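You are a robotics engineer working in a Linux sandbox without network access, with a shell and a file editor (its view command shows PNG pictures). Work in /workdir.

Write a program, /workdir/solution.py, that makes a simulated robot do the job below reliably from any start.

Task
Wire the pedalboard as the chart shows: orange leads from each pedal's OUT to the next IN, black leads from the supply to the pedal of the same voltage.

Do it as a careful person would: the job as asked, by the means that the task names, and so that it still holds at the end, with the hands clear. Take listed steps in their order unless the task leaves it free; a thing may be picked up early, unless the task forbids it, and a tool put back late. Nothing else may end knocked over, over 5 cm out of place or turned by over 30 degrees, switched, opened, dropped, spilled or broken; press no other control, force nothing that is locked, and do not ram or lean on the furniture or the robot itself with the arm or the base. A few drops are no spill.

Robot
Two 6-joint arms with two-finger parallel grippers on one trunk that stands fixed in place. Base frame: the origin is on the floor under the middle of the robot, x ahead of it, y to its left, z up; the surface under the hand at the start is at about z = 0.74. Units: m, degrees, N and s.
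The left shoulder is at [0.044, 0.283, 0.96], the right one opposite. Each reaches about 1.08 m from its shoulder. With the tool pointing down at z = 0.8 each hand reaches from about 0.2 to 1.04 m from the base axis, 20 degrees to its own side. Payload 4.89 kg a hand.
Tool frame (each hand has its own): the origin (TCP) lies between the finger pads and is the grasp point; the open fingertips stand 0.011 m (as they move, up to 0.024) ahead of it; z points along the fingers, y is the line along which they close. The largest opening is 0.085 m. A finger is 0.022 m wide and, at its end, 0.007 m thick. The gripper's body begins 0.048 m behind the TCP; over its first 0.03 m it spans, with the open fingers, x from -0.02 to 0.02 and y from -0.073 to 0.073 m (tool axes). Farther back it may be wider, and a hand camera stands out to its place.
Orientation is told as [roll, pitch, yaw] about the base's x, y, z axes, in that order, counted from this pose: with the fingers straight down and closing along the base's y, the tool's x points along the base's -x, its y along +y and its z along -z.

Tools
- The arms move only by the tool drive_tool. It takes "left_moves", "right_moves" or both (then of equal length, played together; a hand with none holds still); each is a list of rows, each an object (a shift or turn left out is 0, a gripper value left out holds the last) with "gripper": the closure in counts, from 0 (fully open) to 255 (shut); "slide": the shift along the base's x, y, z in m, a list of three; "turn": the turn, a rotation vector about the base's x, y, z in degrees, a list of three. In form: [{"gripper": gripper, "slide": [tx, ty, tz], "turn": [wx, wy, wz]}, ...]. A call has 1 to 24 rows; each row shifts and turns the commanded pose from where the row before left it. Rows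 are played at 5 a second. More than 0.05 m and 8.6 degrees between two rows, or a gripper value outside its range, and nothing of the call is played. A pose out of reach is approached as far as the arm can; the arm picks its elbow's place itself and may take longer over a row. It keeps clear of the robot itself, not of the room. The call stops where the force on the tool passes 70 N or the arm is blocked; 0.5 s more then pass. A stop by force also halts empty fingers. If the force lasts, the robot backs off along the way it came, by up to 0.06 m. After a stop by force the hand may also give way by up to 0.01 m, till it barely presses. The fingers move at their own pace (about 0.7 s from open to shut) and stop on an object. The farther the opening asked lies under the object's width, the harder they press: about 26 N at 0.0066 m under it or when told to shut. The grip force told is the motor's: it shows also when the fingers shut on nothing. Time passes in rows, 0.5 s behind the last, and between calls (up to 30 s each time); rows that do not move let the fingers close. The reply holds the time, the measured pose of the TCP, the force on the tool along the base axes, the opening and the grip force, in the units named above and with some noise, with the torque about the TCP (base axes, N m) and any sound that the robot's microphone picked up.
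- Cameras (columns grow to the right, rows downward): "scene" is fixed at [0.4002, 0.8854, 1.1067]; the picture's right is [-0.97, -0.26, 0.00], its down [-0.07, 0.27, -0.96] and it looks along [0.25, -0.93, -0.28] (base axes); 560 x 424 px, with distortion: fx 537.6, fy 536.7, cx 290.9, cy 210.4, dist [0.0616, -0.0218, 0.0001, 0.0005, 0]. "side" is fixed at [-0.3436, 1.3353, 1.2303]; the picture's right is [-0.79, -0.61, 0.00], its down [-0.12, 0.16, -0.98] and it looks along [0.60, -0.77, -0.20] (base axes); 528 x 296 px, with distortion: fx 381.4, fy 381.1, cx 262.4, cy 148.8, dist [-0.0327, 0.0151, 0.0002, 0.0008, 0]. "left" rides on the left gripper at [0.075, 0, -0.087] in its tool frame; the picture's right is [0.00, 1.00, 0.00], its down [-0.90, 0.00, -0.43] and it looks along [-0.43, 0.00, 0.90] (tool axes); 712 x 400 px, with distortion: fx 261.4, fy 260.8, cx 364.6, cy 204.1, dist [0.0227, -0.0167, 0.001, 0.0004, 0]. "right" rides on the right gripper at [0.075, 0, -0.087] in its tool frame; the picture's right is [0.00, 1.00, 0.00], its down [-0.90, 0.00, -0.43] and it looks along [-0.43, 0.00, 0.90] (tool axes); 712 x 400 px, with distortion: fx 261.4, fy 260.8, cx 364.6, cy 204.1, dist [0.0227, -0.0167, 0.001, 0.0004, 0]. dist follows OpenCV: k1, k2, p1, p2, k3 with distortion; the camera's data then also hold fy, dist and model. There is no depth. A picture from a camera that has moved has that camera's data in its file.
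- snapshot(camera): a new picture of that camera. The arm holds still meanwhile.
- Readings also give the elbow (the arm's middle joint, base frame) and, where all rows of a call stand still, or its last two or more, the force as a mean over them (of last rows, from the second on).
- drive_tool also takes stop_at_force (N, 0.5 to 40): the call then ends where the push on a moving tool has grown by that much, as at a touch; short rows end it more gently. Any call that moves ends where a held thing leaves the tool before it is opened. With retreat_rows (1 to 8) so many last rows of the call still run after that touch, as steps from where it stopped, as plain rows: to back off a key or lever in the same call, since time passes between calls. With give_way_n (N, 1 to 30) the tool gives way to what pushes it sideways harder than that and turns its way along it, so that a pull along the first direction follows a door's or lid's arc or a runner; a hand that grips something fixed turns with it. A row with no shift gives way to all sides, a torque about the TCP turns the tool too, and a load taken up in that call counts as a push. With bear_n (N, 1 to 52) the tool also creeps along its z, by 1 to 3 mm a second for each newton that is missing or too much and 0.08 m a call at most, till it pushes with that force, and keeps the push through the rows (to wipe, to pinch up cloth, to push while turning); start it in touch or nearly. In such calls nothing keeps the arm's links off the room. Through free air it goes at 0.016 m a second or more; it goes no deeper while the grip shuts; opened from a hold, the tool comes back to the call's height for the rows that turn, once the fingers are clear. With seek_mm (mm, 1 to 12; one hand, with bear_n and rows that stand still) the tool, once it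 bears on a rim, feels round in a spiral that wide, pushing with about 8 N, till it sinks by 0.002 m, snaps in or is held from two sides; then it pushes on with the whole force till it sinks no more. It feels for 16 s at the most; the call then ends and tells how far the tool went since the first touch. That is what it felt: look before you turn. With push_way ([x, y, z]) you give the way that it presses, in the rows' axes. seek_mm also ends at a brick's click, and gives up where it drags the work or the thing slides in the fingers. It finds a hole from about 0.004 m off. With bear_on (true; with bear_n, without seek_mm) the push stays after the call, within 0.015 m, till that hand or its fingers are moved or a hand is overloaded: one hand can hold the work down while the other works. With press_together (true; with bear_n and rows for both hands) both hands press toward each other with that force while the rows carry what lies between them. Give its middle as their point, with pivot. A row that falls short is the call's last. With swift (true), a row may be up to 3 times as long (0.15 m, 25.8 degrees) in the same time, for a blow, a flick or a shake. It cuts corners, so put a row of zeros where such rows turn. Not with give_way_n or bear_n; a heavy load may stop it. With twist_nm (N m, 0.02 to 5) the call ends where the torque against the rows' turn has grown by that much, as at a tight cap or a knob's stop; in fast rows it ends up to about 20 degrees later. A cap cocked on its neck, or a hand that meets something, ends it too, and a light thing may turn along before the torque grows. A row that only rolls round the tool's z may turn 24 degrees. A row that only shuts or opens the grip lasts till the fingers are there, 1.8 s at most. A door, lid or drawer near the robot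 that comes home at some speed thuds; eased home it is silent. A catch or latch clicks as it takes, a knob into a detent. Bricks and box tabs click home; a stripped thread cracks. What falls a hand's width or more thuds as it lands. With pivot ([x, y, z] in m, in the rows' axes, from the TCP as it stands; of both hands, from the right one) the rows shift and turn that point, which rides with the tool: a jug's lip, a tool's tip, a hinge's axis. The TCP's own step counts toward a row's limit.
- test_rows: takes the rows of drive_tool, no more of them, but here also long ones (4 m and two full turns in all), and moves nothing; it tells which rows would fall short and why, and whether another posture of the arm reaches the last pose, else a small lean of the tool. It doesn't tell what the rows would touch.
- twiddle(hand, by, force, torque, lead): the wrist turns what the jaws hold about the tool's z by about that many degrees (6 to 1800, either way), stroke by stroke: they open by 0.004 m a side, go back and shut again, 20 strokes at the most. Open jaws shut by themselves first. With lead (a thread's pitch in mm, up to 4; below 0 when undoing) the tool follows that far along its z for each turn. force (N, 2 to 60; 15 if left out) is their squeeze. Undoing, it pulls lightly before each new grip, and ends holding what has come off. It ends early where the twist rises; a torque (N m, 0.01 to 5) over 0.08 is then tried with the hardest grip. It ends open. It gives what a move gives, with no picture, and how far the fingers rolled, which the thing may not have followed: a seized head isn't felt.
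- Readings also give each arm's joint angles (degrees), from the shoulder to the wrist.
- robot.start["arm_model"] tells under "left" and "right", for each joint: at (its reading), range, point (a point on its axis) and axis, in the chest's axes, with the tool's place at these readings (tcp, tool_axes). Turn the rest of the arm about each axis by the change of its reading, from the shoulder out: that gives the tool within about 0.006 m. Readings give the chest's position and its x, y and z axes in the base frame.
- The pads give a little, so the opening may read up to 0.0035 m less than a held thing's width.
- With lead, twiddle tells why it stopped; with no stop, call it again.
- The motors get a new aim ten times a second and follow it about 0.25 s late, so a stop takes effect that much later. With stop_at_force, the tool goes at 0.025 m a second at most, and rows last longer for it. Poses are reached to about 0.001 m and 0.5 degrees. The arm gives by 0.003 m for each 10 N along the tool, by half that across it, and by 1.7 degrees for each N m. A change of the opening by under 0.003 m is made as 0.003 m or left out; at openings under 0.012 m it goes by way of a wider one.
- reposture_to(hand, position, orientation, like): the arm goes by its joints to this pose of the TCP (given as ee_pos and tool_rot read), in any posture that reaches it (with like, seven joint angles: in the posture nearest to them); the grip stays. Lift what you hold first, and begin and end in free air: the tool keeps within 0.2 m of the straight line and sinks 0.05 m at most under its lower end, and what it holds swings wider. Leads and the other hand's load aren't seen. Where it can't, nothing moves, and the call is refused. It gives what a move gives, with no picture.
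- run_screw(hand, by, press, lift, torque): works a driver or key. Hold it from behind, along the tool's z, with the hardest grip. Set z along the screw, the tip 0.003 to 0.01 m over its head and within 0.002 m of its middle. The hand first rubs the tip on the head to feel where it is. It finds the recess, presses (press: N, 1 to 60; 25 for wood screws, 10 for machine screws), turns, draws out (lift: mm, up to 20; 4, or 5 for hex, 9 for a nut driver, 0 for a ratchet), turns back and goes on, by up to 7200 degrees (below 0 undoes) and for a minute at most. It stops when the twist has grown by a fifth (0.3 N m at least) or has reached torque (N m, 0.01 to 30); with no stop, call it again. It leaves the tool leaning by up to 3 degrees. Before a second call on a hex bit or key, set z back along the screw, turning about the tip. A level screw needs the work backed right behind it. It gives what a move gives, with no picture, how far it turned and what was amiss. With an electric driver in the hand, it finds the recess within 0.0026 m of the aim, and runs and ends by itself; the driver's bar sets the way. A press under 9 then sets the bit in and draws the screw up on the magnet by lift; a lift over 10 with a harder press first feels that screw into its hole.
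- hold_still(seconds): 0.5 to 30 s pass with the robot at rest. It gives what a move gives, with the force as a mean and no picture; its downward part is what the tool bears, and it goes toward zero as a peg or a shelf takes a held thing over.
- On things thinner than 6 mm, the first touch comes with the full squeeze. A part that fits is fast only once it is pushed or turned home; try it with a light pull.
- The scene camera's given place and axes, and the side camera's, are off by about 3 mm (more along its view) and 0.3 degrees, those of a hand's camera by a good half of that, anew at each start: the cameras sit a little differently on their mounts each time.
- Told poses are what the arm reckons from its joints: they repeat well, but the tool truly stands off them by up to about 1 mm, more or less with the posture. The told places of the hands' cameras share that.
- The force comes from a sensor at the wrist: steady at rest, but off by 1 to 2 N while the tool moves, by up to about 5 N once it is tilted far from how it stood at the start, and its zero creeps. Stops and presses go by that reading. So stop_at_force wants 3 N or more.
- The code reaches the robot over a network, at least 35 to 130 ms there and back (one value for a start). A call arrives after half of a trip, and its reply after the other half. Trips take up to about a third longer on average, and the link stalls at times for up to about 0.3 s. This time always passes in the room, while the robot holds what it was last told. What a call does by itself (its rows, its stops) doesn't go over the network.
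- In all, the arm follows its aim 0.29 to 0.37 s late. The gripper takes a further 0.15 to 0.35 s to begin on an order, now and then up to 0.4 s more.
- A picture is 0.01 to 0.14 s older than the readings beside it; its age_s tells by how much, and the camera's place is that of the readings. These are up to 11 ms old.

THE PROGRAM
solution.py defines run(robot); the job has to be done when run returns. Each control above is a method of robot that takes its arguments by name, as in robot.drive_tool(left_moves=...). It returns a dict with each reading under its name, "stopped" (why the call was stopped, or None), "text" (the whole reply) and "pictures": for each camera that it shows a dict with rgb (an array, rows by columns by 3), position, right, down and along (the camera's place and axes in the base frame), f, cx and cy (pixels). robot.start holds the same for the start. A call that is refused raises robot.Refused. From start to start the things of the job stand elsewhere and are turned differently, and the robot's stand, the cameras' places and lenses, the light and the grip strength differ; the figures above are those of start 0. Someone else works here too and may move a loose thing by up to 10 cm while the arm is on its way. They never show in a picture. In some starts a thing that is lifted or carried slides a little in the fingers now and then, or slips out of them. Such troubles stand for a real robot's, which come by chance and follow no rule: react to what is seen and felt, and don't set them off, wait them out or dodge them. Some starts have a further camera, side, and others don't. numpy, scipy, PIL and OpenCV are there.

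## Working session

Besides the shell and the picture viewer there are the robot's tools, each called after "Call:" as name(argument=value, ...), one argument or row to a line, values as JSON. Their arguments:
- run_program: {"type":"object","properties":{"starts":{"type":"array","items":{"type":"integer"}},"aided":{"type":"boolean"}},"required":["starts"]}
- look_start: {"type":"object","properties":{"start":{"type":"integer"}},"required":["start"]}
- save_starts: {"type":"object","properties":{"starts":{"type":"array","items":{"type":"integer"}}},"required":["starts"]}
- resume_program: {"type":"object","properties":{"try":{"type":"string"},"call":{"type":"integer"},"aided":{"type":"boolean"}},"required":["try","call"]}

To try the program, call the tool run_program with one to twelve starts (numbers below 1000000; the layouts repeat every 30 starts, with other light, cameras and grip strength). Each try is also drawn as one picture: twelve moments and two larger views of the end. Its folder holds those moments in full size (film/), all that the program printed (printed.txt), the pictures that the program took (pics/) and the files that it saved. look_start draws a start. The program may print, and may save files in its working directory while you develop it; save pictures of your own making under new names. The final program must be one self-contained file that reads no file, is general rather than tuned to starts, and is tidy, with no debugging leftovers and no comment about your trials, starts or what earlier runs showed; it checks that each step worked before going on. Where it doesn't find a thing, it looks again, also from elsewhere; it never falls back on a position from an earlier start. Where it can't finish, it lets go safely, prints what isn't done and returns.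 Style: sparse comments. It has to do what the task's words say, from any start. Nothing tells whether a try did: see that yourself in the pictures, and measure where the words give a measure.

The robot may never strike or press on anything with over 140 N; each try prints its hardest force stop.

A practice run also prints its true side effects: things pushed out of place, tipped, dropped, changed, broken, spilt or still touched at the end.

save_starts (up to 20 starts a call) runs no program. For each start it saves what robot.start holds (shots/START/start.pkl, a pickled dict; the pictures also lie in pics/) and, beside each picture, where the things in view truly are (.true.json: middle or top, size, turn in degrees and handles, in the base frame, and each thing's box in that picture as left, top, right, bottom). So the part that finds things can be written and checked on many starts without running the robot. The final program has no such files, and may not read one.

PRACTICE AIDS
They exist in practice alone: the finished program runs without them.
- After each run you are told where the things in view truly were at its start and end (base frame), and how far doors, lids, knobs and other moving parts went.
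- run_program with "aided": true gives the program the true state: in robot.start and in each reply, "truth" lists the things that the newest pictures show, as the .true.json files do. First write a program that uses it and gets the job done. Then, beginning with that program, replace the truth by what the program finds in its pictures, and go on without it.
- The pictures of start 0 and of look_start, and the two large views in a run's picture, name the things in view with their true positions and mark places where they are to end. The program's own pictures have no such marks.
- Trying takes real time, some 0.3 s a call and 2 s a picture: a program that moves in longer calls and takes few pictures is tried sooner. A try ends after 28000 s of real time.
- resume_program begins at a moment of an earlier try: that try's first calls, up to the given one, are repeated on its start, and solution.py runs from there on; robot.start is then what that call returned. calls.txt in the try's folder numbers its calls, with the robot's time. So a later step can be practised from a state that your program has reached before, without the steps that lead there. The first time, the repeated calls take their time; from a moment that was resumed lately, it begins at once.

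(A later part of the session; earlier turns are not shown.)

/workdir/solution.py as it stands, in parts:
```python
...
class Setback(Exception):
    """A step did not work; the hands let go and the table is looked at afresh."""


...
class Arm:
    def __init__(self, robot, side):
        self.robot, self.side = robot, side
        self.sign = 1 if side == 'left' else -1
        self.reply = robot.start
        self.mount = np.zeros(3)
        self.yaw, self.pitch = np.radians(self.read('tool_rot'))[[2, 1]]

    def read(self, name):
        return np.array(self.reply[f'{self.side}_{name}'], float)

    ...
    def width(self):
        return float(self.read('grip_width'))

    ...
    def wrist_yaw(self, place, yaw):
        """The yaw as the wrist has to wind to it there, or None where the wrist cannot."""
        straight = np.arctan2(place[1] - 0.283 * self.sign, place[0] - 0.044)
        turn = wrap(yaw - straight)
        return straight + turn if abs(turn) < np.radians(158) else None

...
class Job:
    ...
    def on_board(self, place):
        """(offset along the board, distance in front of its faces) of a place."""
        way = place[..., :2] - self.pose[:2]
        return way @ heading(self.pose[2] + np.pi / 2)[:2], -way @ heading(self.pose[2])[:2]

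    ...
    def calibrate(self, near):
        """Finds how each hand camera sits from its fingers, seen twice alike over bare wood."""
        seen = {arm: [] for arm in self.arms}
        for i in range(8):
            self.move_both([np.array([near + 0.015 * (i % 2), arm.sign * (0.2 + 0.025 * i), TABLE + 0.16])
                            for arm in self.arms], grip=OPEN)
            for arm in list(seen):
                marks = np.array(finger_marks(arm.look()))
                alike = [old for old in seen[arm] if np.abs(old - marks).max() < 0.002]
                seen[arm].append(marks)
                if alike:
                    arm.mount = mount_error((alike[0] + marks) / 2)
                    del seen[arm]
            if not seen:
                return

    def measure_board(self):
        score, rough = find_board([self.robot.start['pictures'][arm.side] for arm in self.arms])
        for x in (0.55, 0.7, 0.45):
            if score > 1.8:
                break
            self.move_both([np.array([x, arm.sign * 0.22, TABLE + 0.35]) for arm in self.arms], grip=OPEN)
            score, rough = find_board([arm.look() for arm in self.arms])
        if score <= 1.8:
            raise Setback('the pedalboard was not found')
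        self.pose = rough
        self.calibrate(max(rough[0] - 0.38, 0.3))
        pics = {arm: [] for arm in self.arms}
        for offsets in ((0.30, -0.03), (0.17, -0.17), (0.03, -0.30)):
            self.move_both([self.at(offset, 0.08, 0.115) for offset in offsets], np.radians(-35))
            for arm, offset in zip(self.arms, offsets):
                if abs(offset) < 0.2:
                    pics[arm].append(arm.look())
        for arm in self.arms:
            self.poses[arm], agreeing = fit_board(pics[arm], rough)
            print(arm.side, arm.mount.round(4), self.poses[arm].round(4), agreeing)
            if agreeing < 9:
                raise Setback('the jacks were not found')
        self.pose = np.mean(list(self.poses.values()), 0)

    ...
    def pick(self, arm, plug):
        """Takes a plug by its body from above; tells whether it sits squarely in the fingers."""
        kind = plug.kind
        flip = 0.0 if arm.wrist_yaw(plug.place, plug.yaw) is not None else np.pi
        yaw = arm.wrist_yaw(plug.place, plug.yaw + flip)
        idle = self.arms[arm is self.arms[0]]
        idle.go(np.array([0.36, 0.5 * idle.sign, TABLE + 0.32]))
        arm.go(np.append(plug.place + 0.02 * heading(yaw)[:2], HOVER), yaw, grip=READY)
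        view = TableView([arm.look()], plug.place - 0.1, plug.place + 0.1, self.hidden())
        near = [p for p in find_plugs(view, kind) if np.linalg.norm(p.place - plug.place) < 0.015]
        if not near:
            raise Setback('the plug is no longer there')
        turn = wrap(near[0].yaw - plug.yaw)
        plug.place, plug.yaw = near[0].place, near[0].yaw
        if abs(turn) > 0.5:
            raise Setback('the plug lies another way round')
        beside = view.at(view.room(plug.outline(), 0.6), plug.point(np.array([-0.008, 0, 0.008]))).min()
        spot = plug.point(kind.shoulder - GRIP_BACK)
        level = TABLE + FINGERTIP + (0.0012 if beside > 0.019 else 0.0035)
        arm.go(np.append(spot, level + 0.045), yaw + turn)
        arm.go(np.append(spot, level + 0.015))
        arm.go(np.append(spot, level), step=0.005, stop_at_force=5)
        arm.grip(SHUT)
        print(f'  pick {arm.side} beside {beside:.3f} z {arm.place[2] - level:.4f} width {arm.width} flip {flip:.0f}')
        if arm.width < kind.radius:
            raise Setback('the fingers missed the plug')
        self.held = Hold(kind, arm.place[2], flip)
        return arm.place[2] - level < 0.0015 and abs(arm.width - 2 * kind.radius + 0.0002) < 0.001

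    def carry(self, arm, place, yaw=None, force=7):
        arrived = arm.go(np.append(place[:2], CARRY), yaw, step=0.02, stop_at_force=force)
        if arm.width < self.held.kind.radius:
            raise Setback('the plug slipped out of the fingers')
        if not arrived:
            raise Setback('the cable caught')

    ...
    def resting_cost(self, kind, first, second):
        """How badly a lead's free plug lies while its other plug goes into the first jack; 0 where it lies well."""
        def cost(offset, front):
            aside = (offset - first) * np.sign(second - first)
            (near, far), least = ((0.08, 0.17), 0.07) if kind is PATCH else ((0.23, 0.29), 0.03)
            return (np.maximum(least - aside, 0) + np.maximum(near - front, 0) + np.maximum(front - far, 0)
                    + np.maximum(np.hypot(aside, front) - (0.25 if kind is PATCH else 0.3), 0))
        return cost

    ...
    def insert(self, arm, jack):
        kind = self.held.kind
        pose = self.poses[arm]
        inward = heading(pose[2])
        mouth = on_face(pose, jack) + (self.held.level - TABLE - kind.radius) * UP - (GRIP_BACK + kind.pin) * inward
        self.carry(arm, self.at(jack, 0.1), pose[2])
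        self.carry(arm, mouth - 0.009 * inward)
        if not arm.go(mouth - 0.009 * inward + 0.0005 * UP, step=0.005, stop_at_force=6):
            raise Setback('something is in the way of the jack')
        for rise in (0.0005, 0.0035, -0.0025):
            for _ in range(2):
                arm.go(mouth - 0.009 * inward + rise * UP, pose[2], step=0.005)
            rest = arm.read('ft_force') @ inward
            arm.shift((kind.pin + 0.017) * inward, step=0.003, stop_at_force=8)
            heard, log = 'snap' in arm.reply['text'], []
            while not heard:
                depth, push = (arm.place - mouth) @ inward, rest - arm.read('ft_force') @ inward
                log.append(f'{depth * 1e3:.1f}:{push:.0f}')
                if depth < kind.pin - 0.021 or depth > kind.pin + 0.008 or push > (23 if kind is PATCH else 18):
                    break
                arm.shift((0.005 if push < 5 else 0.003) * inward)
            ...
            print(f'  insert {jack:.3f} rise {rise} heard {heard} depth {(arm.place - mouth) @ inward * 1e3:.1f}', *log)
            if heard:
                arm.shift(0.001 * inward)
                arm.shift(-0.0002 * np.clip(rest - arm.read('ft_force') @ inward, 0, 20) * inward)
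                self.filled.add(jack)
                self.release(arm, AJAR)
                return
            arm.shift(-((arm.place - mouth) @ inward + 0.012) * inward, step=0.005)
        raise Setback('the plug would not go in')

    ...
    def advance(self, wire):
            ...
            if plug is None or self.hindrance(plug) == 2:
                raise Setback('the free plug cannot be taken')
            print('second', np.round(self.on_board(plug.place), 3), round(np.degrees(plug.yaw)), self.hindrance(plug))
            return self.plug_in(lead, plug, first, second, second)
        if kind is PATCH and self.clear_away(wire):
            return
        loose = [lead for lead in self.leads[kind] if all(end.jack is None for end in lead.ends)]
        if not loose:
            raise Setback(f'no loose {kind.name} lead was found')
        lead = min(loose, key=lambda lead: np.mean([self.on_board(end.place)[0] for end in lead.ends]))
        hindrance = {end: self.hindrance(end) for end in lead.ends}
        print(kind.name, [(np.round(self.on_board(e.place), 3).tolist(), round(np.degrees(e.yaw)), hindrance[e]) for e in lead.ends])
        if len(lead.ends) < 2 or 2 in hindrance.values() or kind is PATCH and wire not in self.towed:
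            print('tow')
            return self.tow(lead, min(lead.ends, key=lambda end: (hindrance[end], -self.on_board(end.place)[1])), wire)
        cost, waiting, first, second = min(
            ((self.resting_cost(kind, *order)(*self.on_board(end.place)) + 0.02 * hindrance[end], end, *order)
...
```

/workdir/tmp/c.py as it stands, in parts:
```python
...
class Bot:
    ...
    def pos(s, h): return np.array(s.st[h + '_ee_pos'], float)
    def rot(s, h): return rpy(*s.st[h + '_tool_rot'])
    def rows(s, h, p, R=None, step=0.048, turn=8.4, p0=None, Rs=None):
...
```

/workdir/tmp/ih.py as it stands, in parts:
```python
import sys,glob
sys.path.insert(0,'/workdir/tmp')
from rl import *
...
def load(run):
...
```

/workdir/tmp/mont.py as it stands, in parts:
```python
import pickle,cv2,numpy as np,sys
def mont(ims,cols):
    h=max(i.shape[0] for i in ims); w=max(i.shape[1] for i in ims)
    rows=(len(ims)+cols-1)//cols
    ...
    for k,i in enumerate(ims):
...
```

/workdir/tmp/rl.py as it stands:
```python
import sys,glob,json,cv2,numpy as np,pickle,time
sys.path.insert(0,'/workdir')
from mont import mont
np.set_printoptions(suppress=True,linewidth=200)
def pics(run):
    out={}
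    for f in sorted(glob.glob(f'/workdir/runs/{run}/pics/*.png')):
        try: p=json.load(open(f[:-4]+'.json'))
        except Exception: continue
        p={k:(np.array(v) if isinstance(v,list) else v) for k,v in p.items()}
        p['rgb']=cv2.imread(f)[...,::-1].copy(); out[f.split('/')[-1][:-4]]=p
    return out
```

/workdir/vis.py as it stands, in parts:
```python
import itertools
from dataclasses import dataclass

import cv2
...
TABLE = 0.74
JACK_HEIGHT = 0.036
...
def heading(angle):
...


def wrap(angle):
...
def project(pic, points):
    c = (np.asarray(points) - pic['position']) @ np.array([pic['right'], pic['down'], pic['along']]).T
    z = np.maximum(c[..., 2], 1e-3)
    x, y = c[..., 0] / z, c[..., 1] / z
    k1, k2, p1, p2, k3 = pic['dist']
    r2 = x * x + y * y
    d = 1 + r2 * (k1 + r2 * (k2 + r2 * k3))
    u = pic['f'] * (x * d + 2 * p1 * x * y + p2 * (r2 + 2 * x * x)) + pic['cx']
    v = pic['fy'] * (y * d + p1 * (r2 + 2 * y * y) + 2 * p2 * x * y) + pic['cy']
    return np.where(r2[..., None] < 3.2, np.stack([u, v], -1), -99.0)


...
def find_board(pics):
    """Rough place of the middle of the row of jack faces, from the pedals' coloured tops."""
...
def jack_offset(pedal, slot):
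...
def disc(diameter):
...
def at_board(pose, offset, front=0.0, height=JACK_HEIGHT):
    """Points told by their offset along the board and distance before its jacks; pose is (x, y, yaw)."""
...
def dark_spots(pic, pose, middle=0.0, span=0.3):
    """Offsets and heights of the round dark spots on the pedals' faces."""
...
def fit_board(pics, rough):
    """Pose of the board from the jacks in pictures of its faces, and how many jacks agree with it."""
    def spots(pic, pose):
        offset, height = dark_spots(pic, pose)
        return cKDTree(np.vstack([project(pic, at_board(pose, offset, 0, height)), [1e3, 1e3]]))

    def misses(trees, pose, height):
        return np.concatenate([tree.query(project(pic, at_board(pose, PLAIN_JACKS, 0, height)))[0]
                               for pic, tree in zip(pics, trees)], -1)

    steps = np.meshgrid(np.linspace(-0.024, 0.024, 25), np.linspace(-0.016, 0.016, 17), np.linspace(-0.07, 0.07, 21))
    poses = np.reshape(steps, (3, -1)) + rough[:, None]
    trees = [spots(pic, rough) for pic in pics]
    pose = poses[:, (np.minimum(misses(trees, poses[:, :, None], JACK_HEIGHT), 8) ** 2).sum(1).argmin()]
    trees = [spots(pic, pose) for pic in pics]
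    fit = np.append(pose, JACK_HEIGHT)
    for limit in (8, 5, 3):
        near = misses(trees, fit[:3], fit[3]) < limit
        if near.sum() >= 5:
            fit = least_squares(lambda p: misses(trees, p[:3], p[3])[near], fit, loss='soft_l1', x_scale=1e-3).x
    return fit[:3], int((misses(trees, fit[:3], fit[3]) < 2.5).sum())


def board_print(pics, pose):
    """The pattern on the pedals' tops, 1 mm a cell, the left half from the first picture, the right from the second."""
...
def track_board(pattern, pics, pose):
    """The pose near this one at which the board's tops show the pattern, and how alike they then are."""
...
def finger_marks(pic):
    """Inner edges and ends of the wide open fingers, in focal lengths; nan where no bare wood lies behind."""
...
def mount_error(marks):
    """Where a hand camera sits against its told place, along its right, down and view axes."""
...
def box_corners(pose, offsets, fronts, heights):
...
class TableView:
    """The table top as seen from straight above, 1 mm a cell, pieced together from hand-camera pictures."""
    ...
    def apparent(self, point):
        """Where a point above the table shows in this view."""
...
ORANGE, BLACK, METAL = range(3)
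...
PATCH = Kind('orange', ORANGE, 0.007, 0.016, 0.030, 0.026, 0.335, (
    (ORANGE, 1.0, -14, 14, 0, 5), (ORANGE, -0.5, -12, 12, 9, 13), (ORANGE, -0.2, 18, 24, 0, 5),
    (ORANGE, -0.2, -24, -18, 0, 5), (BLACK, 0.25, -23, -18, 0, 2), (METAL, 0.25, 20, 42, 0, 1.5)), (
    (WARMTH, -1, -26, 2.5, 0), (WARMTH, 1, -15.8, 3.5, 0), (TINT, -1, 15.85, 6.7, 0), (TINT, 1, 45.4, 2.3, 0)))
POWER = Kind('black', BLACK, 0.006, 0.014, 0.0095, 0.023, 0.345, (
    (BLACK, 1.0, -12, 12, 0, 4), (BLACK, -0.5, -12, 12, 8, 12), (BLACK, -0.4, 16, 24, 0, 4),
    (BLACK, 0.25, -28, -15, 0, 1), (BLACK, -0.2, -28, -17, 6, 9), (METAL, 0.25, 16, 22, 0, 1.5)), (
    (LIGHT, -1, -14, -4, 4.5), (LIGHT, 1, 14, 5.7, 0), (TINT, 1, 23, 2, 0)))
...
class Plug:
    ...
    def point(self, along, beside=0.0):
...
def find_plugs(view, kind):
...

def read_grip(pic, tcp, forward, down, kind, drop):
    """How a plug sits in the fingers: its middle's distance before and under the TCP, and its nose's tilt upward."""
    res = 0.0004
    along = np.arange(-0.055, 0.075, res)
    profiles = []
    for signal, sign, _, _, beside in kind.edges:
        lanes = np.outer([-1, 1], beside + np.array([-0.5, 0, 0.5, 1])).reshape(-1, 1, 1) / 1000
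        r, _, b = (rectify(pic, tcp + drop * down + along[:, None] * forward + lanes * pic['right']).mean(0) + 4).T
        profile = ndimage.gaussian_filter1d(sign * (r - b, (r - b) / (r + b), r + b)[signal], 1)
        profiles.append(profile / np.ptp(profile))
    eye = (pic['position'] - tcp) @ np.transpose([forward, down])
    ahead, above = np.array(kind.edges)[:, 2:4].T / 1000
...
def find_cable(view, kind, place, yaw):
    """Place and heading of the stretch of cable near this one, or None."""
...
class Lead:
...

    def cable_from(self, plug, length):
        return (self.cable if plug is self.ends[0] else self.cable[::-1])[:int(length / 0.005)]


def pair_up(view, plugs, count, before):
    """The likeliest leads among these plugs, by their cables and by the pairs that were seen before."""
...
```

```bash
cd /workdir && sed -i 's/along = np.arange(-0.055, 0.075, res)/along = np.arange(-0.06, 0.1, res)/' vis.py && cd tmp && python3 g.py
```

```text
_start0 ['0.4 0.2 0.0', '-1.7 -0.2 -0.3', '-0.6 0.0 0.0']
start22 ['-1.4 -0.2 -0.3', '-0.4 0.0 -0.3', '-2.1 0.0 0.6']
start29 ['-2.6 0.0 0.3', '-0.7 0.8 0.3', '-2.4 0.2 1.7']
_start3 ['-0.5 0.0 0.9', '0.4 0.0 0.6', '-1.5 -0.2 -0.6']
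_start4 ['-2.3 -0.2 0.3', '-0.7 0.0 0.0', '-2.2 0.0 0.6']
_start6 ['1.0 0.4 1.4', '-1.6 -0.2 0.0', '-0.9 0.2 0.9']
0 [0.0, 0.0, 0.0, 0.0, 0.0, 0.0, 0.01, 0.0, 0.0, 0.0, 0.0, 0.0]
2 [0.0, 0.0, 0.0, 0.0, 0.0, 0.0, 0.01, 0.0, 0.0, 0.0, 0.0, 0.0]
4 [1.0, 0.0, 0.0, 0.0, 0.0, 0.0, 0.01, 0.0, 0.0, 0.0, 0.0, 0.0]
6 [1.0, 1.0, 0.0, 0.0, 0.0, 0.0, 0.02, 0.0, 0.0, 0.0, 0.0, 0.0]
8 [1.0, 1.0, 0.0, 0.0, 0.0, 0.0, 0.0, 0.0, 0.0, 0.0, 0.0, 0.0]
10 [1.0, 1.0, 1.0, 1.0, 0.0, 0.0, 0.04, 0.0, 0.0, 0.0, 0.01, 0.0]
12 [1.0, 1.0, 1.0, 1.0, 0.0, 0.0, 0.07, 0.0, 0.0, 0.0, 0.0, 0.0]
14 [1.0, 1.0, 1.0, 1.0, 0.0, 1.0, 0.08, 0.0, 0.0, 0.0, 0.0, 0.01]
16 [1.0, 1.0, 1.0, 1.0, 1.0, 1.0, 0.08, 0.0, 0.0, 0.0, 0.0, 0.01]
18 [1.0, 1.0, 1.0, 1.0, 1.0, 1.0, 0.94, 0.94, 0.0, 0.0, 0.0, 0.0]
20 [1.0, 1.0, 1.0, 1.0, 1.0, 1.0, 0.94, 0.95, 0.92, 0.0, 0.0, 0.0]
22 [1.0, 1.0, 1.0, 1.0, 1.0, 1.0, 0.97, 0.93, 0.89, 0.65, 0.0, 0.0]
24 [1.0, 1.0, 1.0, 1.0, 1.0, 1.0, 0.93, 0.87, 0.9, 0.8, 0.89, 0.96]
0 [0.0, 0.0, 0.0, 0.0, 0.0, 0.0, 0.0, 0.0, 0.0, 0.0, 0.0, 0.0]
2 [0.0, 0.0, 0.0, 0.0, 0.0, 0.0, 0.0, 0.0, 0.0, 0.0, 0.0, 0.0]
4 [1.0, 0.0, 0.0, 0.0, 0.0, 0.0, 0.0, 0.0, 0.0, 0.0, 0.0, 0.0]
6 [1.0, 1.0, 0.0, 0.0, 0.0, 0.0, 0.0, 0.0, 0.0, 0.0, 0.0, 0.0]
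8 [1.0, 1.0, 0.0, 0.0, 0.0, 0.0, 0.0, 0.0, 0.0, 0.0, 0.0, 0.0]
10 [1.0, 1.0, 1.0, 0.0, 0.0, 0.0, 0.57, 0.0, 0.0, 0.0, 0.0, 0.0]
```

```bash
cd /workdir && python3 - <<'EOF'
s=open('vis.py').read()
s=s.replace("import itertools\nfrom dataclasses","import itertools\nfrom collections import Counter\nfrom dataclasses")
s=s.replace('''    def cable_from(self, plug, length):
        return (self.cable if plug is self.ends[0] else self.cable[::-1])[:int(length / 0.005)]
''','''    def cable_from(self, plug):
        return self.cable if plug is self.ends[0] else self.cable[::-1]

    def outline(self):
        return [stroke for end in self.ends for stroke in end.outline()] + [(self.cable, 0.006)]

    def crossed(self):
        line = np.vstack([self.ends[0].point(np.linspace(0.02, -0.02, 9)), self.cable,
                          self.ends[-1].point(np.linspace(-0.02, 0.02, 9))])
        return any(j - i > 15 for i, j in cKDTree(line).query_pairs(0.005))
''')
open('vis.py','w').write(s)
EOF
cat > arm.py <<'EOF'


FINGERTIP = 0.0243
GRIP_BACK = 0.016
CARRY = 0.076
HOVER = 0.13
OPEN, READY, SHUT = 0, 190, 255
STILL = [{}]

# The chart's wires as (kind, right jack, left jack); slots count leftward from the middle of a pedal's face.
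CHART = {
    'FUZZ OUT to CHORUS IN': (PATCH, jack_offset('CHORUS', 1), jack_offset('FUZZ', -1)),
    'CHORUS OUT to ECHO IN': (PATCH, jack_offset('ECHO', 1), jack_offset('CHORUS', -1)),
    'ECHO OUT to AMP IN': (PATCH, jack_offset('AMP', 0), jack_offset('ECHO', -1)),
    'SUPPLY to ECHO': (POWER, jack_offset('ECHO', 0), jack_offset('SUPPLY', 0)),
    'SUPPLY to CHORUS': (POWER, jack_offset('SUPPLY', -1), jack_offset('CHORUS', 0)),
    'SUPPLY to FUZZ': (POWER, jack_offset('SUPPLY', 1), jack_offset('FUZZ', 0))}


class Setback(Exception):
    """A step did not work; the hands let go and the table is looked at afresh."""


class NotFound(Setback):
    """The next look is taken from somewhere else."""


@dataclass
class Grip:
    """A place to take a lead: by a plug's body or, where back is not 0, by the cable that far behind the plug."""
    lead: Lead
    kind: Kind
    place: np.ndarray
    yaw: float
    back: float
    cost: float
    flip: float = 0.0
    level: float = 0.0


class Arm:
    def __init__(self, robot, side):
        self.robot, self.side = robot, side
        self.sign = 1 if side == 'left' else -1
        self.reply = robot.start
        self.mount = np.zeros(3)
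        self.board_bias = np.zeros(3)
        self.yaw = np.radians(self.read('tool_rot')[2])
        self.held = None

    def read(self, name):
        return np.array(self.reply[f'{self.side}_{name}'], float)

    @property
    def place(self):
        return self.read('ee_pos')

    @property
    def width(self):
        return float(self.read('grip_width'))

    @property
    def attitude(self):
        return Rotation.from_euler('xyz', self.read('tool_rot'), degrees=True)

    @property
    def holding(self):
        return self.held is not None and (self.held.back or self.width > self.held.kind.radius)

    def reaches(self, place):
        return np.hypot(place[0] - 0.06, place[1] - 0.42 * self.sign) < 0.88 and np.hypot(*place[:2]) > 0.27

    def wrist_yaw(self, place, yaw):
        """The yaw as the wrist has to wind to it there, or None where the wrist cannot."""
        straight = np.arctan2(place[1] - 0.283 * self.sign, place[0] - 0.044)
        turn = wrap(yaw - straight)
        return straight + turn if abs(turn) < np.radians(158) else None

    def rows(self, place, yaw=None, pitch=0.0, step=0.048):
        now = self.attitude.as_euler('xyz')
        now[2] = self.yaw + wrap(now[2] - self.yaw)
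        self.yaw = self.yaw if yaw is None else yaw
        shift = place - self.place
        swing = abs(self.yaw - now[2]) + abs(pitch - now[1])
        count = int(np.ceil(max(np.linalg.norm(shift) / step, swing / np.radians(8), 1)))
        poses = Rotation.from_euler('xyz', np.linspace(now, [0, pitch, self.yaw], count + 1))
        turns = (poses[1:] * poses[:-1].inv()).as_rotvec(degrees=True)
        return [{'slide': (shift / count).tolist(), 'turn': turn.tolist()} for turn in turns]

    def drive(self, rows, **options):
        for i in range(0, len(rows), 24):
            self.reply = self.robot.drive_tool(**{self.side + '_moves': rows[i:i + 24]}, **options)
            if self.reply['stopped']:
                return False
        return True

    def go(self, place, height, yaw=None, pitch=0.0, step=0.048, **options):
        return self.drive(self.rows(np.append(place[:2], TABLE + height), yaw, pitch, step) + STILL, **options)

    def shift(self, way, step=0.003, **options):
        count = max(1, int(np.ceil(np.linalg.norm(way) / step)))
        return self.drive([{'slide': (way / count).tolist()}] * count, **options)

    def grip(self, closure):
        self.drive([{'gripper': closure}] + STILL)

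    def look(self):
        pic = dict(self.robot.snapshot(camera=self.side)['pictures'][self.side])
        for key in ('position', 'right', 'down', 'along'):
            pic[key] = np.array(pic[key], float)
        pic['position'] = pic['position'] + self.mount @ [pic['right'], pic['down'], pic['along']]
        return pic

    def carry(self, place, height=CARRY, yaw=None, force=7):
        arrived = self.go(place, height, yaw, step=0.02, stop_at_force=force)
        if not self.holding:
            raise Setback('the plug slipped out of the fingers')
        if not arrived:
            raise Setback('the cable caught')

    def facing(self, place, yaw):
        """The wrist's yaw that brings the held plug nearest to this heading there."""
        turned = (self.wrist_yaw(place, yaw + self.held.flip + np.radians(d)) for d in (0, 25, -25, 50, -50))
        return next(yaw for yaw in turned if yaw is not None)

    def release(self):
        self.grip(READY)
        self.held = None
        self.go(self.place, HOVER + 0.03)

    def put_down(self):
        if self.holding:
            self.go(self.place, self.held.level + 0.0005, step=0.005, stop_at_force=4)
        self.release()


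class Job:
    def __init__(self, robot):
        self.robot = robot
        self.arms = [Arm(robot, 'left'), Arm(robot, 'right')]
        self.pose = self.pattern = self.view = None
        self.filled = set()
        self.leads = {PATCH: [], POWER: []}
        self.tried = []
        self.moves = Counter()

    def at(self, offset, front, height=0.0):
        return at_board(self.pose, offset, front, height)

    def on_board(self, place):
        """(offset along the board, distance in front of its faces) of a place."""
        way = place[..., :2] - self.pose[:2]
        return way @ heading(self.pose[2] + np.pi / 2)[:2], -way @ heading(self.pose[2])[:2]

    def move_both(self, places, grip, pitch=0.0):
        moves = [arm.rows(place, 0.0, pitch) for arm, place in zip(self.arms, places)]
        count = max(map(len, moves)) + 1
        for rows in moves:
            rows += STILL * (count - len(rows))
            rows[0]['gripper'] = grip
        for i in range(0, count, 24):
            reply = self.robot.drive_tool(left_moves=moves[0][i:i + 24], right_moves=moves[1][i:i + 24])
        for arm in self.arms:
            arm.reply = reply

    def calibrate(self, near):
        """Finds how each hand camera sits from its fingers, seen twice alike over bare wood."""
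        seen = {arm: [] for arm in self.arms}
        for i in range(8):
            self.move_both([np.array([near + 0.015 * (i % 2), arm.sign * (0.2 + 0.025 * i), TABLE + 0.16])
                            for arm in self.arms], OPEN)
            for arm in list(seen):
                marks = np.array(finger_marks(arm.look()))
                alike = [old for old in seen[arm] if np.abs(old - marks).max() < 0.002]
                seen[arm].append(marks)
                if alike:
                    arm.mount = mount_error((alike[0] + marks) / 2)
                    del seen[arm]
            if not seen:
                return

    def measure_board(self, attempt):
        self.move_both([np.array([0.55 + 0.1 * (0, 1, -1)[attempt % 3], arm.sign * 0.22, TABLE + 0.35])
                        for arm in self.arms], OPEN)
        score, rough = find_board([arm.look() for arm in self.arms])
        if score < 1.8:
            raise NotFound('the pedalboard was not found')
        self.calibrate(max(rough[0] - 0.38, 0.3))
        pics = {arm: [] for arm in self.arms}
        for offsets in ((0.30, -0.03), (0.17, -0.17), (0.03, -0.30)):
            self.move_both([at_board(rough, offset, 0.08 + 0.01 * (attempt % 3), 0.115) for offset in offsets],
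                           OPEN, np.radians(-35))
            for arm, offset in zip(self.arms, offsets):
                if abs(offset) < 0.2:
                    pics[arm].append(arm.look())
        poses, agreeing = zip(*(fit_board(pics[arm], rough) for arm in self.arms))
        print(*[p.round(4) for p in poses], agreeing, [a.mount.round(4).tolist() for a in self.arms])  #dbg
        if min(agreeing) < 9:
            raise NotFound('the jacks were not found')
        self.pose = np.mean(poses, 0)
        for arm, pose in zip(self.arms, poses):
            arm.board_bias = pose - self.pose

    def look_down(self, front, aside=0.0):
        self.move_both([self.at(0.27 + aside, front, 0.29), self.at(-0.2 + aside, front, 0.29)], READY)
        return [arm.look() for arm in self.arms]

    def follow_board(self):
        """Looks down on the board and takes note of how it has been moved; gives the pictures."""
        for _ in range(3):
            pics = self.look_down(-0.015)
            if self.pattern is None:
                self.pattern = board_print(pics, self.pose)
            pose, likeness = track_board(self.pattern, pics, self.pose)
            if likeness < 0.7:
                rough = find_board(pics)[1]
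                pose, likeness = max((track_board(self.pattern, pics, rough + [0, y, 0]) for y in (0, 0.008, -0.008)),
                                     key=lambda track: track[1])
            if likeness < 0.5:
                raise Setback('the pedalboard was lost from sight')
            moved = np.abs((pose - self.pose) * [1, 1, 0.25]).max()
            if moved > 0.001: print('board', ((pose - self.pose) * [1e3, 1e3, 250]).round(1), round(likeness, 2))  #dbg
            self.pose = pose
            if moved < 0.008:
                break
        return pics

    def hidden(self):
        return [box_corners(self.pose, (-0.258, 0.27), (0.009, -0.3), (0, 0.016)),
                box_corners(self.pose, (-0.25, 0.262), (0.002, -0.3), (0, 0.08))]

    def survey(self, aside=0.0):
        pics = self.follow_board()
        self.check_seated(pics)
        if aside:
            pics = self.look_down(0.04, aside)
        self.read_table(pics + self.look_down(0.27, aside))

    def check_seated(self, pics):
        view = TableView(pics, self.pose[:2] - [0.2, 0.3], self.pose[:2] + [0.08, 0.3], height=JACK_HEIGHT + 0.002)
        aside, front = np.meshgrid(np.linspace(-0.003, 0.003, 5), np.linspace(0.013, 0.026, 7))
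        for kind, *jacks in CHART.values():
            for jack in self.filled.intersection(jacks):
                if view.at(view.maps[kind.colour], self.at(jack + aside, front)).mean() < 0.3:
                    print('UNSEATED', jack)  #dbg
                    self.filled.remove(jack)

    def read_table(self, pics):
        x, y = self.pose[:2]
        view = self.view = TableView(pics, (x - 0.43, y - 0.58), (x + 0.18, y + 0.62), self.hidden())
        on_mat = ndimage.distance_transform_edt(cv2.morphologyEx(
            (view.maps[[BLACK, METAL]].max(0) > 0.5).astype('u1'), cv2.MORPH_CLOSE, disc(5))) * view.RES
        for kind in (PATCH, POWER):
            wires = [wire[1:] for wire in CHART.values() if wire[0] is kind]
            seated = {jack: Plug(kind, view.apparent(self.at(jack, kind.shoulder, JACK_HEIGHT)), self.pose[2], jack=jack)
                      for wire in wires for jack in wire if jack in self.filled}
            plugs = [plug for plug in find_plugs(view, kind) if view.at(on_mat, plug.place[None])[0] < 0.06
                     and all(np.linalg.norm(plug.place - other.place) > 0.016 for other in seated.values())]
            open_wires = [wire for wire in wires if not self.filled.issuperset(wire)]
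            anchors = [seated[jack] for wire in open_wires for jack in wire if jack in seated]
            plugs = anchors + plugs[:2 * len(open_wires) + 2 - len(anchors)]
            self.leads[kind] = pair_up(view, plugs, len(open_wires), self.leads[kind])

    def loose(self, kind):
        """The leads that are not plugged in at all, from right to left."""
        leads = [lead for lead in self.leads[kind] if all(end.jack is None for end in lead.ends)]
        return sorted(leads, key=lambda lead: np.mean([self.on_board(end.place)[0] for end in lead.ends]))

    def cramped(self, place, yaw):
        """Whether the board or a seated plug leaves the hand no room there."""
        offset, front = self.on_board(place)
        corner = np.array([max(abs(offset - 0.006) - 0.256, 0), max(front, 0)])
        across = abs(np.sin(yaw - self.pose[2] + np.arctan2(*corner) * np.sign(offset)))
        return (np.linalg.norm(corner) < 0.03 + 0.026 * across
                or front < 0.075 and any(abs(offset - jack) < 0.04 for jack in self.filled))

    def retries(self, place):
        return sum(np.linalg.norm(place - old) < 0.012 for old in self.tried)

    def body_grip(self, lead, plug):
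        """Costs 0 on a plug that lies free, 0.3 beside or on a cable, and more than a cable grip where it is blocked."""
        fingers = plug.point(*np.reshape(np.meshgrid(np.linspace(-0.011, 0.011, 9), [-0.018, -0.013, 0.013, 0.018]), (2, -1)))
        others = [end.point(np.linspace(-end.kind.tail, end.kind.shoulder + end.kind.pin, 25))
                  for leads in self.leads.values() for other in leads for end in other.ends
                  if end is not plug and end.jack is None]
        blocked = bool(others) and cKDTree(np.vstack(others)).query(fingers)[0].min() < 0.004
        cost = 0.3 * crowded(self.view, plug) + 3 * blocked + 0.7 * self.retries(plug.place)
        return Grip(lead, plug.kind, plug.place, plug.yaw, 0.0, np.inf if self.cramped(plug.place, plug.yaw) else cost)

    def cable_grips(self, lead, plug):
        """Grips on the cable that leads to a plug; with None for the plug, to the end that was not seen."""
        kind = lead.ends[0].kind
        path = lead.cable_from(plug) if plug else lead.cable[::-1]
        unseen = 0 if plug else kind.cable - 0.005 * len(path)
        room = self.view.room([(lead.cable, 0.006)])
        grips = []
        for i in range(4, min(len(path) - 3, int((0.19 - unseen) / 0.005)), 2):
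            way = path[i - 3] - path[i + 3]
            yaw, back = np.arctan2(way[1], way[0]), unseen + kind.tail + 0.005 * i
            if not self.cramped(path[i], yaw):
                squeeze = max(0.022 - self.view.at(room, path[i][None])[0], 0)
                grips.append(Grip(lead, kind, path[i], yaw, back, 1 + 3 * back + 60 * squeeze + self.retries(path[i])))
        return grips

    def best_grip(self, lead, plugs, bias=lambda grip: 0):
        grips = [self.body_grip(lead, plug) for plug in plugs if plug]
        grips += [grip for plug in plugs for grip in self.cable_grips(lead, plug)]
        grips = [grip for grip in grips if grip.cost < np.inf and any(arm.reaches(grip.place) for arm in self.arms)]
        if not grips:
            raise NotFound('there is no place to take the lead by')
        return min(grips, key=lambda grip: grip.cost + bias(grip))

    def pick(self, grip, goal):
        """Takes a lead with the arm that suits the grip and the goal best, and gives that arm."""
        arm, idle = sorted(self.arms, reverse=True, key=lambda arm: (
            arm.reaches(grip.place), arm.reaches(goal), arm.wrist_yaw(grip.place, grip.yaw) is not None,
            arm.sign * (grip.place[1] + goal[1])))
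        kind = grip.kind
        self.tried.append(grip.place)
        grip.flip = 0.0 if arm.wrist_yaw(grip.place, grip.yaw) is not None else np.pi
        yaw = arm.wrist_yaw(grip.place, grip.yaw + grip.flip)
        idle.go(np.array([0.36, 0.5 * idle.sign]), 0.32)
        arm.go(grip.place + 0.02 * heading(yaw)[:2], HOVER, yaw)
        view = TableView([arm.look()], grip.place - 0.1, grip.place + 0.1, self.hidden())
        if grip.back:
            found, gap = find_cable(view, kind, grip.place, grip.yaw), 0.0004
        else:
            plug = next((plug for plug in find_plugs(view, kind) if np.linalg.norm(plug.place - grip.place) < 0.015
                         and abs(wrap(plug.yaw - grip.yaw)) < 0.5), None)
            found = plug and (plug.point(kind.shoulder - GRIP_BACK), plug.yaw)
            gap = 0.0035 if plug and crowded(view, plug) else 0.0012
        if not found:
            raise Setback('the lead is no longer there')
        spot, level = found[0], FINGERTIP + gap
        arm.go(spot, level + 0.045, yaw + wrap(found[1] - grip.yaw))
        arm.go(spot, level + 0.015, step=0.01, stop_at_force=8)
        arm.go(spot, level, step=0.005, stop_at_force=5)
        arm.grip(SHUT)
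        grip.level = arm.place[2] - TABLE
        arm.held = grip
        o, f = self.on_board(spot)  #dbg
        print(f' {arm.side[0]}@{o*100:.0f},{f*100:.0f},{np.degrees(grip.yaw):.0f} c{grip.cost:.1f}', f'cable{grip.back:.2f}' * bool(grip.back), 'flip' * bool(grip.flip), f'z{(grip.level - level) * 1e3:.0f}' * (abs(grip.level - level) > 0.0015), f'w{arm.width * 1e3:.1f}' * (abs(arm.width - 2 * kind.radius) > 0.001), end='')  #dbg
        if not arm.holding:
            raise Setback('the fingers missed the plug')
        return arm

    def lift(self, arm):
        """Raises what is held and brings it out to where it can swing clear of the board."""
        arm.carry(arm.place)
        offset, front = self.on_board(arm.place)
        if front < 0.08:
            arm.carry(self.at(offset, 0.085))

    def relocate(self, grip, place, yaw, height):
        """Lifts a whole lead, which also frees it from under the board or other leads, and lays it out behind a place."""
        ahead, left = heading(yaw)[:2], heading(yaw + np.pi / 2)[:2]
        place = place[:2] - min(grip.back, 0.06) * ahead
        arm = self.pick(grip, place)
        height -= grip.back
        arm.carry(arm.place, height, force=15)
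        offset, front = self.on_board(arm.place)
        if front < 0.15:
            arm.carry(self.at(offset, 0.18), height, force=12)
        yaw = arm.facing(place, yaw)
        arm.carry(place - 0.13 * ahead - 0.03 * left * (grip.kind is PATCH), height, yaw)
        arm.go(place - 0.08 * ahead, CARRY + 0.02, step=0.02)
        arm.carry(place)
        arm.put_down()

    def park(self, lead):
        """Lays a black lead along the front of the table, beyond where the orange ones will hang."""
        grip = self.best_grip(lead, lead.ends, lambda grip: -self.on_board(grip.place)[1])
        room = self.view.room(lead.outline())
        along, beside = np.reshape(np.meshgrid(np.linspace(-0.2, 0.03, 24), np.linspace(-0.04, 0.04, 5)), (2, -1))

        def cost(spot):
            offset, front, side = spot
            crowding = np.maximum(0.025 - self.view.at(room, self.at(offset + side * along, front + beside)), 0).mean()
            return (100 * crowding + abs(offset - side * 0.11 - self.on_board(grip.place)[0] + 0.08)
                    + 0.06 * abs(wrap(grip.yaw - side * np.pi / 2)) + 3 * abs(front - 0.325))

        offset, front, side = min(itertools.product(np.arange(-0.3, 0.37, 0.02), (0.305, 0.325, 0.345), (1, -1)), key=cost)
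        self.relocate(grip, self.at(offset, front), self.pose[2] + side * np.pi / 2, 0.38)

    def spread(self, lead, offset):
        """Lays a lead out with its plugs toward the board, the one that it is lifted by at this offset."""
        grip = self.best_grip(lead, lead.ends, lambda grip: -5 * self.on_board(grip.place)[1])
        self.relocate(grip, self.at(offset, 0.105 if grip.kind is PATCH else 0.24), self.pose[2], 0.3)

    @staticmethod
    def waiting_cost(kind, first, second, offset, front):
        """How badly a lead's free plug lies while its other plug goes into the first jack; 0 where it lies well."""
        aside = (offset - first) * np.sign(second - first)
        distance = np.hypot(aside, front)
        if kind is PATCH:
            return np.maximum(0.045 - aside, 0) + np.maximum(0.085 - front, 0) + np.maximum(distance - 0.29, 0)
        return np.maximum(0.24 - front * np.minimum(1, 0.29 / distance), 0)

    def waiting_spot(self, grip, first, second):
        """A free place and a heading for a plug that waits for the second jack."""
        kind, side = grip.kind, np.sign(second - first)
        best = (first + side * 0.1, 0.13) if kind is PATCH else (first + side * 0.07, 0.265)
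        yaw = self.pose[2] + side * np.radians(35 if kind is PATCH else 70)
        offset, front = np.reshape(np.meshgrid(np.arange(-0.4, 0.4, 0.01), np.arange(0.09, 0.33, 0.01)), (2, -1))
        places = self.at(offset, front)[:, :2]
        own = min(grip.lead.ends, key=lambda end: np.linalg.norm(end.place - grip.place) + (end.jack is not None))
        room = self.view.room(own.outline() + [(grip.lead.cable_from(own)[:40], 0.006)] if own.jack is None else [])
        cost = 4 * self.waiting_cost(kind, first, second, offset, front) + 0.5 * np.hypot(offset - best[0], front - best[1])
        for along, need in ((-kind.tail, 0.014), (0, 0.03), (kind.shoulder + kind.pin / 2, 0.014)):
            cost += 12 * np.maximum(need - self.view.at(room, places + along * heading(yaw)[:2]), 0)
        return places[cost.argmin()], yaw

    def stage(self, arm, first, second):
        """Lays what is held where its plug can wait for the second jack; a taut cable ends the way early."""
        place, yaw = self.waiting_spot(arm.held, first, second)
        place = place - min(arm.held.back, 0.1) * heading(yaw)[:2]
        arm.go(place, CARRY, arm.facing(place, yaw), step=0.02, stop_at_force=5)
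        arm.put_down()

    def sight(self, arm, pose, jack):
        """Looks along the held plug; gives where the jack shows, and the hand's offset and pitch that level the plug."""
        kind, pic = arm.held.kind, arm.look()
        drop = arm.held.level - kind.radius
        forward, _, down = (arm.attitude.as_matrix() * [1, 1, -1]).T
        slide, depth, tilt = read_grip(pic, arm.place, forward, down, kind, drop)
        print(f' grip {slide * 1e3:.1f},{(drop - depth) * 1e3:.1f},{np.degrees(tilt):.1f}', end='')  #dbg
        if kind is POWER: slide, depth, tilt = 0.002, drop, 0.0  #dbg
        if abs(tilt) > np.radians(11) or not 0.012 < slide + kind.shoulder < 0.026:
            raise Setback('the plug sits askew in the fingers')
        ahead = kind.shoulder + kind.pin + slide * np.cos(tilt) - depth * np.sin(tilt)
        above = slide * np.sin(tilt) + depth * np.cos(tilt)
        spots = np.transpose(dark_spots(pic, pose, jack, 0.014)) - [jack, JACK_HEIGHT]
        spots = spots[np.linalg.norm(spots, axis=1) < 0.006]
        print(' hole', (spots * 1e3).round(1).tolist(), end='')  #dbg
        aside, rise = spots[0] if len(spots) else (0, 0)
        return aside, rise - np.clip(rise, -0.001, 0.001), ahead, above, tilt

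    def push_in(self, arm, mouth, inward):
        """Pushes the held plug in by small steps till it snaps home or is felt to be blocked."""
        kind = arm.held.kind
        rest = arm.read('ft_force') @ inward
        arm.shift((kind.pin + 0.014) * inward, stop_at_force=8)
        log = []  #dbg
        for _ in range(10):
            depth, push = (arm.place - mouth) @ inward, rest - arm.read('ft_force') @ inward
            log.append(f'{depth * 1e3:.0f}:{push:.0f}')  #dbg
            if 'snap' in arm.reply['text']:
                print(' in', log[0], log[-1], 'max', max(int(l.split(':')[1]) for l in log), end='')  #dbg
                arm.shift(0.001 * inward)
                arm.shift(-0.0002 * np.clip(rest - arm.read('ft_force') @ inward, 0, 20) * inward)
                return True
            most = 0 if depth < kind.pin - 0.021 else 12 if depth < kind.pin - 0.014 else 22 if kind is PATCH else 17
            if not most or push > most or depth > kind.pin + 0.008:
                break
            arm.shift((0.005 if push < 5 else 0.003) * inward)
        print(' BLOCKED', *log, end='')  #dbg
        arm.shift(-((arm.place - mouth) @ inward + 0.012) * inward, step=0.005)
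        return False

    def insert(self, arm, jack):
        pose = self.pose + arm.board_bias
        inward = heading(pose[2])
        arm.carry(self.at(jack, 0.1), yaw=pose[2])
        aside, rise, ahead, above, pitch = self.sight(arm, pose, jack)
        arm.carry(at_board(pose, jack + aside, ahead + 0.012))
        for probe in (0.0005, 0.0035, -0.0025):
            height = JACK_HEIGHT + rise + probe + above
            for _ in range(2):
                if not arm.go(at_board(pose, jack + aside, ahead + 0.009), height, pose[2], pitch, 0.005, stop_at_force=6):
                    raise Setback('something is in the way of the jack')
            if self.push_in(arm, at_board(pose, jack + aside, ahead, height), inward):
                self.filled.add(jack)
                return arm.release()
        raise Setback('the plug would not go in')

    def plug_in(self, grip, jack, other):
        """Takes a plug to its jack or, if it cannot be held fit for that, lays it out better."""
        goal = self.at(jack, 0.03)
        arm = self.pick(grip, goal)
        self.lift(arm)
        try:
            if not grip.back and not grip.flip and arm.reaches(goal) and arm.width < 2 * grip.kind.radius + 0.002:
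                return self.insert(arm, jack)
        except Setback as setback:
            print(' SETBACK', setback, end='')  #dbg
            if not arm.holding:
                raise
            self.lift(arm)
        self.stage(arm, other, jack)

    def make_way(self, lead, right, left):
        """Moves another lead out from where this orange one will hang; tells whether there was one."""
        for other in self.loose(POWER):
            offset, front = self.on_board(np.array([end.place for end in other.ends]))
            if np.any((abs(offset + 0.01) < 0.26) & (front < 0.24)) and self.moves['park'] < 5:
                self.moves['park'] += 1
                print('\npark', end='')  #dbg
                self.park(other)
                return True
        for other in self.loose(PATCH):
            offset, front = self.on_board(np.array([end.place for end in other.ends]))
            if other is not lead and np.any((offset > right - 0.028) & (offset < left + 0.028) & (front < 0.22)):
                if self.moves['shift'] < 2:
                    self.moves['shift'] += 1
                    print('\nshift', end='')  #dbg
                    self.spread(other, right - 0.14)
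                    return True
        return False

    def start_wire(self, kind, right, left):
        """Makes the next move toward having a loose lead's first plug in."""
        leads = self.loose(kind)
        if not leads:
            raise NotFound(f'no loose {kind.name} lead was found')
        lead = leads[-1 if kind is PATCH else 0]
        if kind is PATCH and self.make_way(lead, right, left):
            return
        grips = {end: self.body_grip(lead, end) for end in lead.ends}
        awkward = len(grips) < 2 or max(grip.cost for grip in grips.values()) > 2.5
        if awkward or kind is PATCH and self.moves['spread'] < 1 + lead.crossed():
            self.moves['spread'] += 1
            print('\nspread', kind.name, 'crossed' * lead.crossed(), end='')  #dbg
            offset = max(self.on_board(end.place)[0] for end in lead.ends)
            return self.spread(lead, np.clip(offset - 0.02, left, left + 0.17 * (left > 0.15)))

        def cost(choice):
            waiting, first, second = choice
            (offset, front), (other, _) = (self.on_board(end.place) for end in (waiting, lead.other(waiting)))
            crossing = max((other - offset) * np.sign(second - first), 0)
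            return (self.waiting_cost(kind, first, second, offset, front) + crossing * (0.5 if kind is PATCH else 0.02),
                    0.01 * grips[waiting].cost + 0.02 * grips[lead.other(waiting)].cost)

        choice = min(((end, *order) for end in lead.ends for order in ((right, left), (left, right))),
                     key=lambda choice: sum(cost(choice)))
        waiting, first, second = choice
        if cost(choice)[0] < 0.015 or self.moves['stage'] > 2:
            print(f'\nfirst {first:.3f}', (np.array(self.on_board(waiting.place)) * 100).round(), end='')  #dbg
            return self.plug_in(grips[lead.other(waiting)], first, second)
        self.moves['stage'] += 1
        print('\nstage', end='')  #dbg
        arm = self.pick(grips[waiting], self.at(second, 0.2))
        self.lift(arm)
        self.stage(arm, first, second)

    def finish_wire(self, kind, first, second):
        lead = next(lead for lead in self.leads[kind] if any(end.jack == first for end in lead.ends))
        plug = next((end for end in lead.ends if end.jack is None), None)
        print(f'\nsecond {second:.3f}', end='')  #dbg
        if plug is None and not self.moves['search']:
            self.moves['search'] += 1
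            raise NotFound('the free plug was not seen')
        self.plug_in(self.best_grip(lead, [plug]), second, first)

    def let_go(self):
        for arm in self.arms:
            if arm.holding:
                offset, front = self.on_board(arm.place)
                height = max(arm.place[2] - TABLE, CARRY)
                if front < 0.1:
                    arm.go(arm.place, height, step=0.02, stop_at_force=7)
                    arm.go(self.at(offset, 0.11), height, step=0.02, stop_at_force=7)
                arm.put_down()
            elif arm.held or arm.place[2] < TABLE + HOVER:
                arm.release()

    def missing(self):
        return [name for name, wire in CHART.items() if not self.filled.issuperset(wire[1:])]

    def wire_up(self):
        most = stalled = lost = 0
        while stalled < 18:
            try:
                if self.pose is None:
                    self.measure_board(lost)
                self.survey((0, 0.07, -0.07)[lost % 3])
                if not self.missing():
                    return
                kind, right, left = CHART[self.missing()[0]]
                if self.filled.isdisjoint((right, left)):
                    self.start_wire(kind, right, left)
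                else:
                    self.finish_wire(kind, *((right, left) if right in self.filled else (left, right)))
                lost = 0
            except (Setback, self.robot.Refused) as setback:
                print(' SETBACK', setback, end='')  #dbg
                lost += isinstance(setback, NotFound)
                self.let_go()
            stalled += 1
            if len(self.filled) > most:
                most, stalled = len(self.filled), 0
                self.tried.clear()
                self.moves.clear()


def run(robot):
    job = Job(robot)
    job.wire_up()
    print()  #dbg
    for name in job.missing():
        print('Not done:', name)
EOF
python3 - <<'EOF'
s=open('/workdir/vis.py').read()
s=s.replace('''def read_grip(''','''def crowded(view, plug):
    """Whether something lies where the fingers would come down beside a plug."""
    return bool(view.at(view.room(plug.outline(), 0.6), plug.point(np.array([-0.008, 0, 0.008]))).min() < 0.02)


def read_grip(''')
open('/workdir/vis.py','w').write(s)
EOF
cat > build.sh <<'EOF'
#!/bin/bash
cd /workdir
if [ "$1" = final ]; then cat vis.py arm.py | grep -v '#dbg' > solution.py; else cat vis.py arm.py $1 > solution.py; fi
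python3 -m pyflakes solution.py 2>/dev/null || python3 -c "import ast;ast.parse(open('solution.py').read())"
EOF
chmod +x build.sh; ./build.sh; python3 -c "
import sys; sys.path.insert(0,'/workdir'); import solution"
```

```text
(no output)
```

```bash
cd /workdir && cat > tmp/mock.py <<'EOF'
import sys,pickle,random
sys.path.insert(0,'/workdir/tmp')
from rl import *
from scipy.spatial.transform import Rotation as R
import solution as S
run=sys.argv[1]; P=pics(run)
start=pickle.load(open(f'/workdir/shots/{int(run.split("start")[1])%30}/start.pkl','rb'))
keys=[k for k in P if not k.startswith('000') and ('left' in k or 'right' in k)]
class Robot:
    class Refused(Exception): pass
    def __init__(s):
        s.start=start; s.p={a:np.array(start[a+'_ee_pos']) for a in('left','right')}; s.r={a:R.identity() for a in s.p}; s.w={a:0.085 for a in s.p}; s.t=0; s.n=0
    def reply(s):
        d={'stopped':None,'text':'heard: snap' if random.random()<0.3 else ''}
        for a in s.p:
            d.update({a+'_ee_pos':s.p[a].tolist(),a+'_tool_rot':s.r[a].as_euler('xyz',degrees=True).tolist(),a+'_ft_force':[0,0,0],a+'_grip_width':s.w[a]})
        return d
    def drive_tool(s,left_moves=None,right_moves=None,**k):
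        s.n+=1
        for a,rows in (('left',left_moves),('right',right_moves)):
            assert rows is None or 1<=len(rows)<=24
            for r in rows or []:
                sl=np.array(r.get('slide',[0,0,0])); tu=np.array(r.get('turn',[0,0,0]))
                assert np.linalg.norm(sl)<=0.05 and np.linalg.norm(tu)<=8.6,(sl,tu)
                s.p[a]=s.p[a]+sl; s.r[a]=R.from_rotvec(tu,degrees=True)*s.r[a]
                if 'gripper' in r: s.w[a]=0.013 if r['gripper']==255 else 0.022
        return s.reply()
    def snapshot(s,camera):
        pos=s.p[camera]+s.r[camera].apply([-0.075,0,0.087])
        s.t+=float(sys.argv[2])
        k=min((k for k in keys if camera in k),key=lambda k:np.linalg.norm(P[k]['position']-pos)+0.0002*abs(keys.index(k)-s.t))
        if np.linalg.norm(P[k]['position']-pos)>0.03 and pos[2]<1.0:
            k=min((k for k in keys if camera in k and P[k]['position'][2]>1.1),key=lambda k:np.linalg.norm(P[k]['position']-pos)+0.002*abs(keys.index(k)-s.t))
        return {'pictures':{camera:P[k]}}
random.seed(1)
r=Robot(); S.run(r); print(r.n)
EOF
time python3 tmp/mock.py 011_start3 0.8 2>&1 | cut -c1-200 | tail -40
```

```text
[ 0.6805 -0.0102  0.035 ] [ 0.6792 -0.0112  0.0323] (19, 16) [[0.0009, 0.0018, -0.0011], [-0.0013, 0.0001, -0.0021]]

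parkTraceback (most recent call last):
  File "/workdir/tmp/mock.py", line 36, in <module>
    r=Robot(); S.run(r); print(r.n)
               ~~~~~^^^
  File "/workdir/solution.py", line 1059, in run
    job.wire_up()
    ~~~~~~~~~~~^^
  File "/workdir/solution.py", line 1042, in wire_up
    self.start_wire(kind, right, left)
    ~~~~~~~~~~~~~~~^^^^^^^^^^^^^^^^^^^
  File "/workdir/solution.py", line 978, in start_wire
    if kind is PATCH and self.make_way(lead, right, left):
                         ~~~~~~~~~~~~~^^^^^^^^^^^^^^^^^^^
  File "/workdir/solution.py", line 960, in make_way
    self.park(other)
    ~~~~~~~~~^^^^^^^
  File "/workdir/solution.py", line 845, in park
    self.relocate(grip, self.at(offset, front), self.pose[2] + side * np.pi / 2, 0.38)
    ~~~~~~~~~~~~~^^^^^^^^^^^^^^^^^^^^^^^^^^^^^^^^^^^^^^^^^^^^^^^^^^^^^^^^^^^^^^^^^^^^^
  File "/workdir/solution.py", line 820, in relocate
    arm = self.pick(grip, place)
  File "/workdir/solution.py", line 804, in pick
    print(f' {arm.side[0]}@{o*100:.0f},{f*100:.0f},{np.degrees(grip.yaw):.0f} c{grip.cost:.1f}', f'cable{grip.back:.2f}' * bool(grip.back), 'flip' * bool(grip.flip), f'z{(grip.level - level) * 1e3:.0f
                                                                                                                                                                      ~~~~~~~~~~~~~~~~~~~~~~~~~~~~~~~~~~
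TypeError: can't multiply sequence by non-int of type 'numpy.bool'
real	0m3.858s
user	0m3.652s
sys	0m0.394s
```

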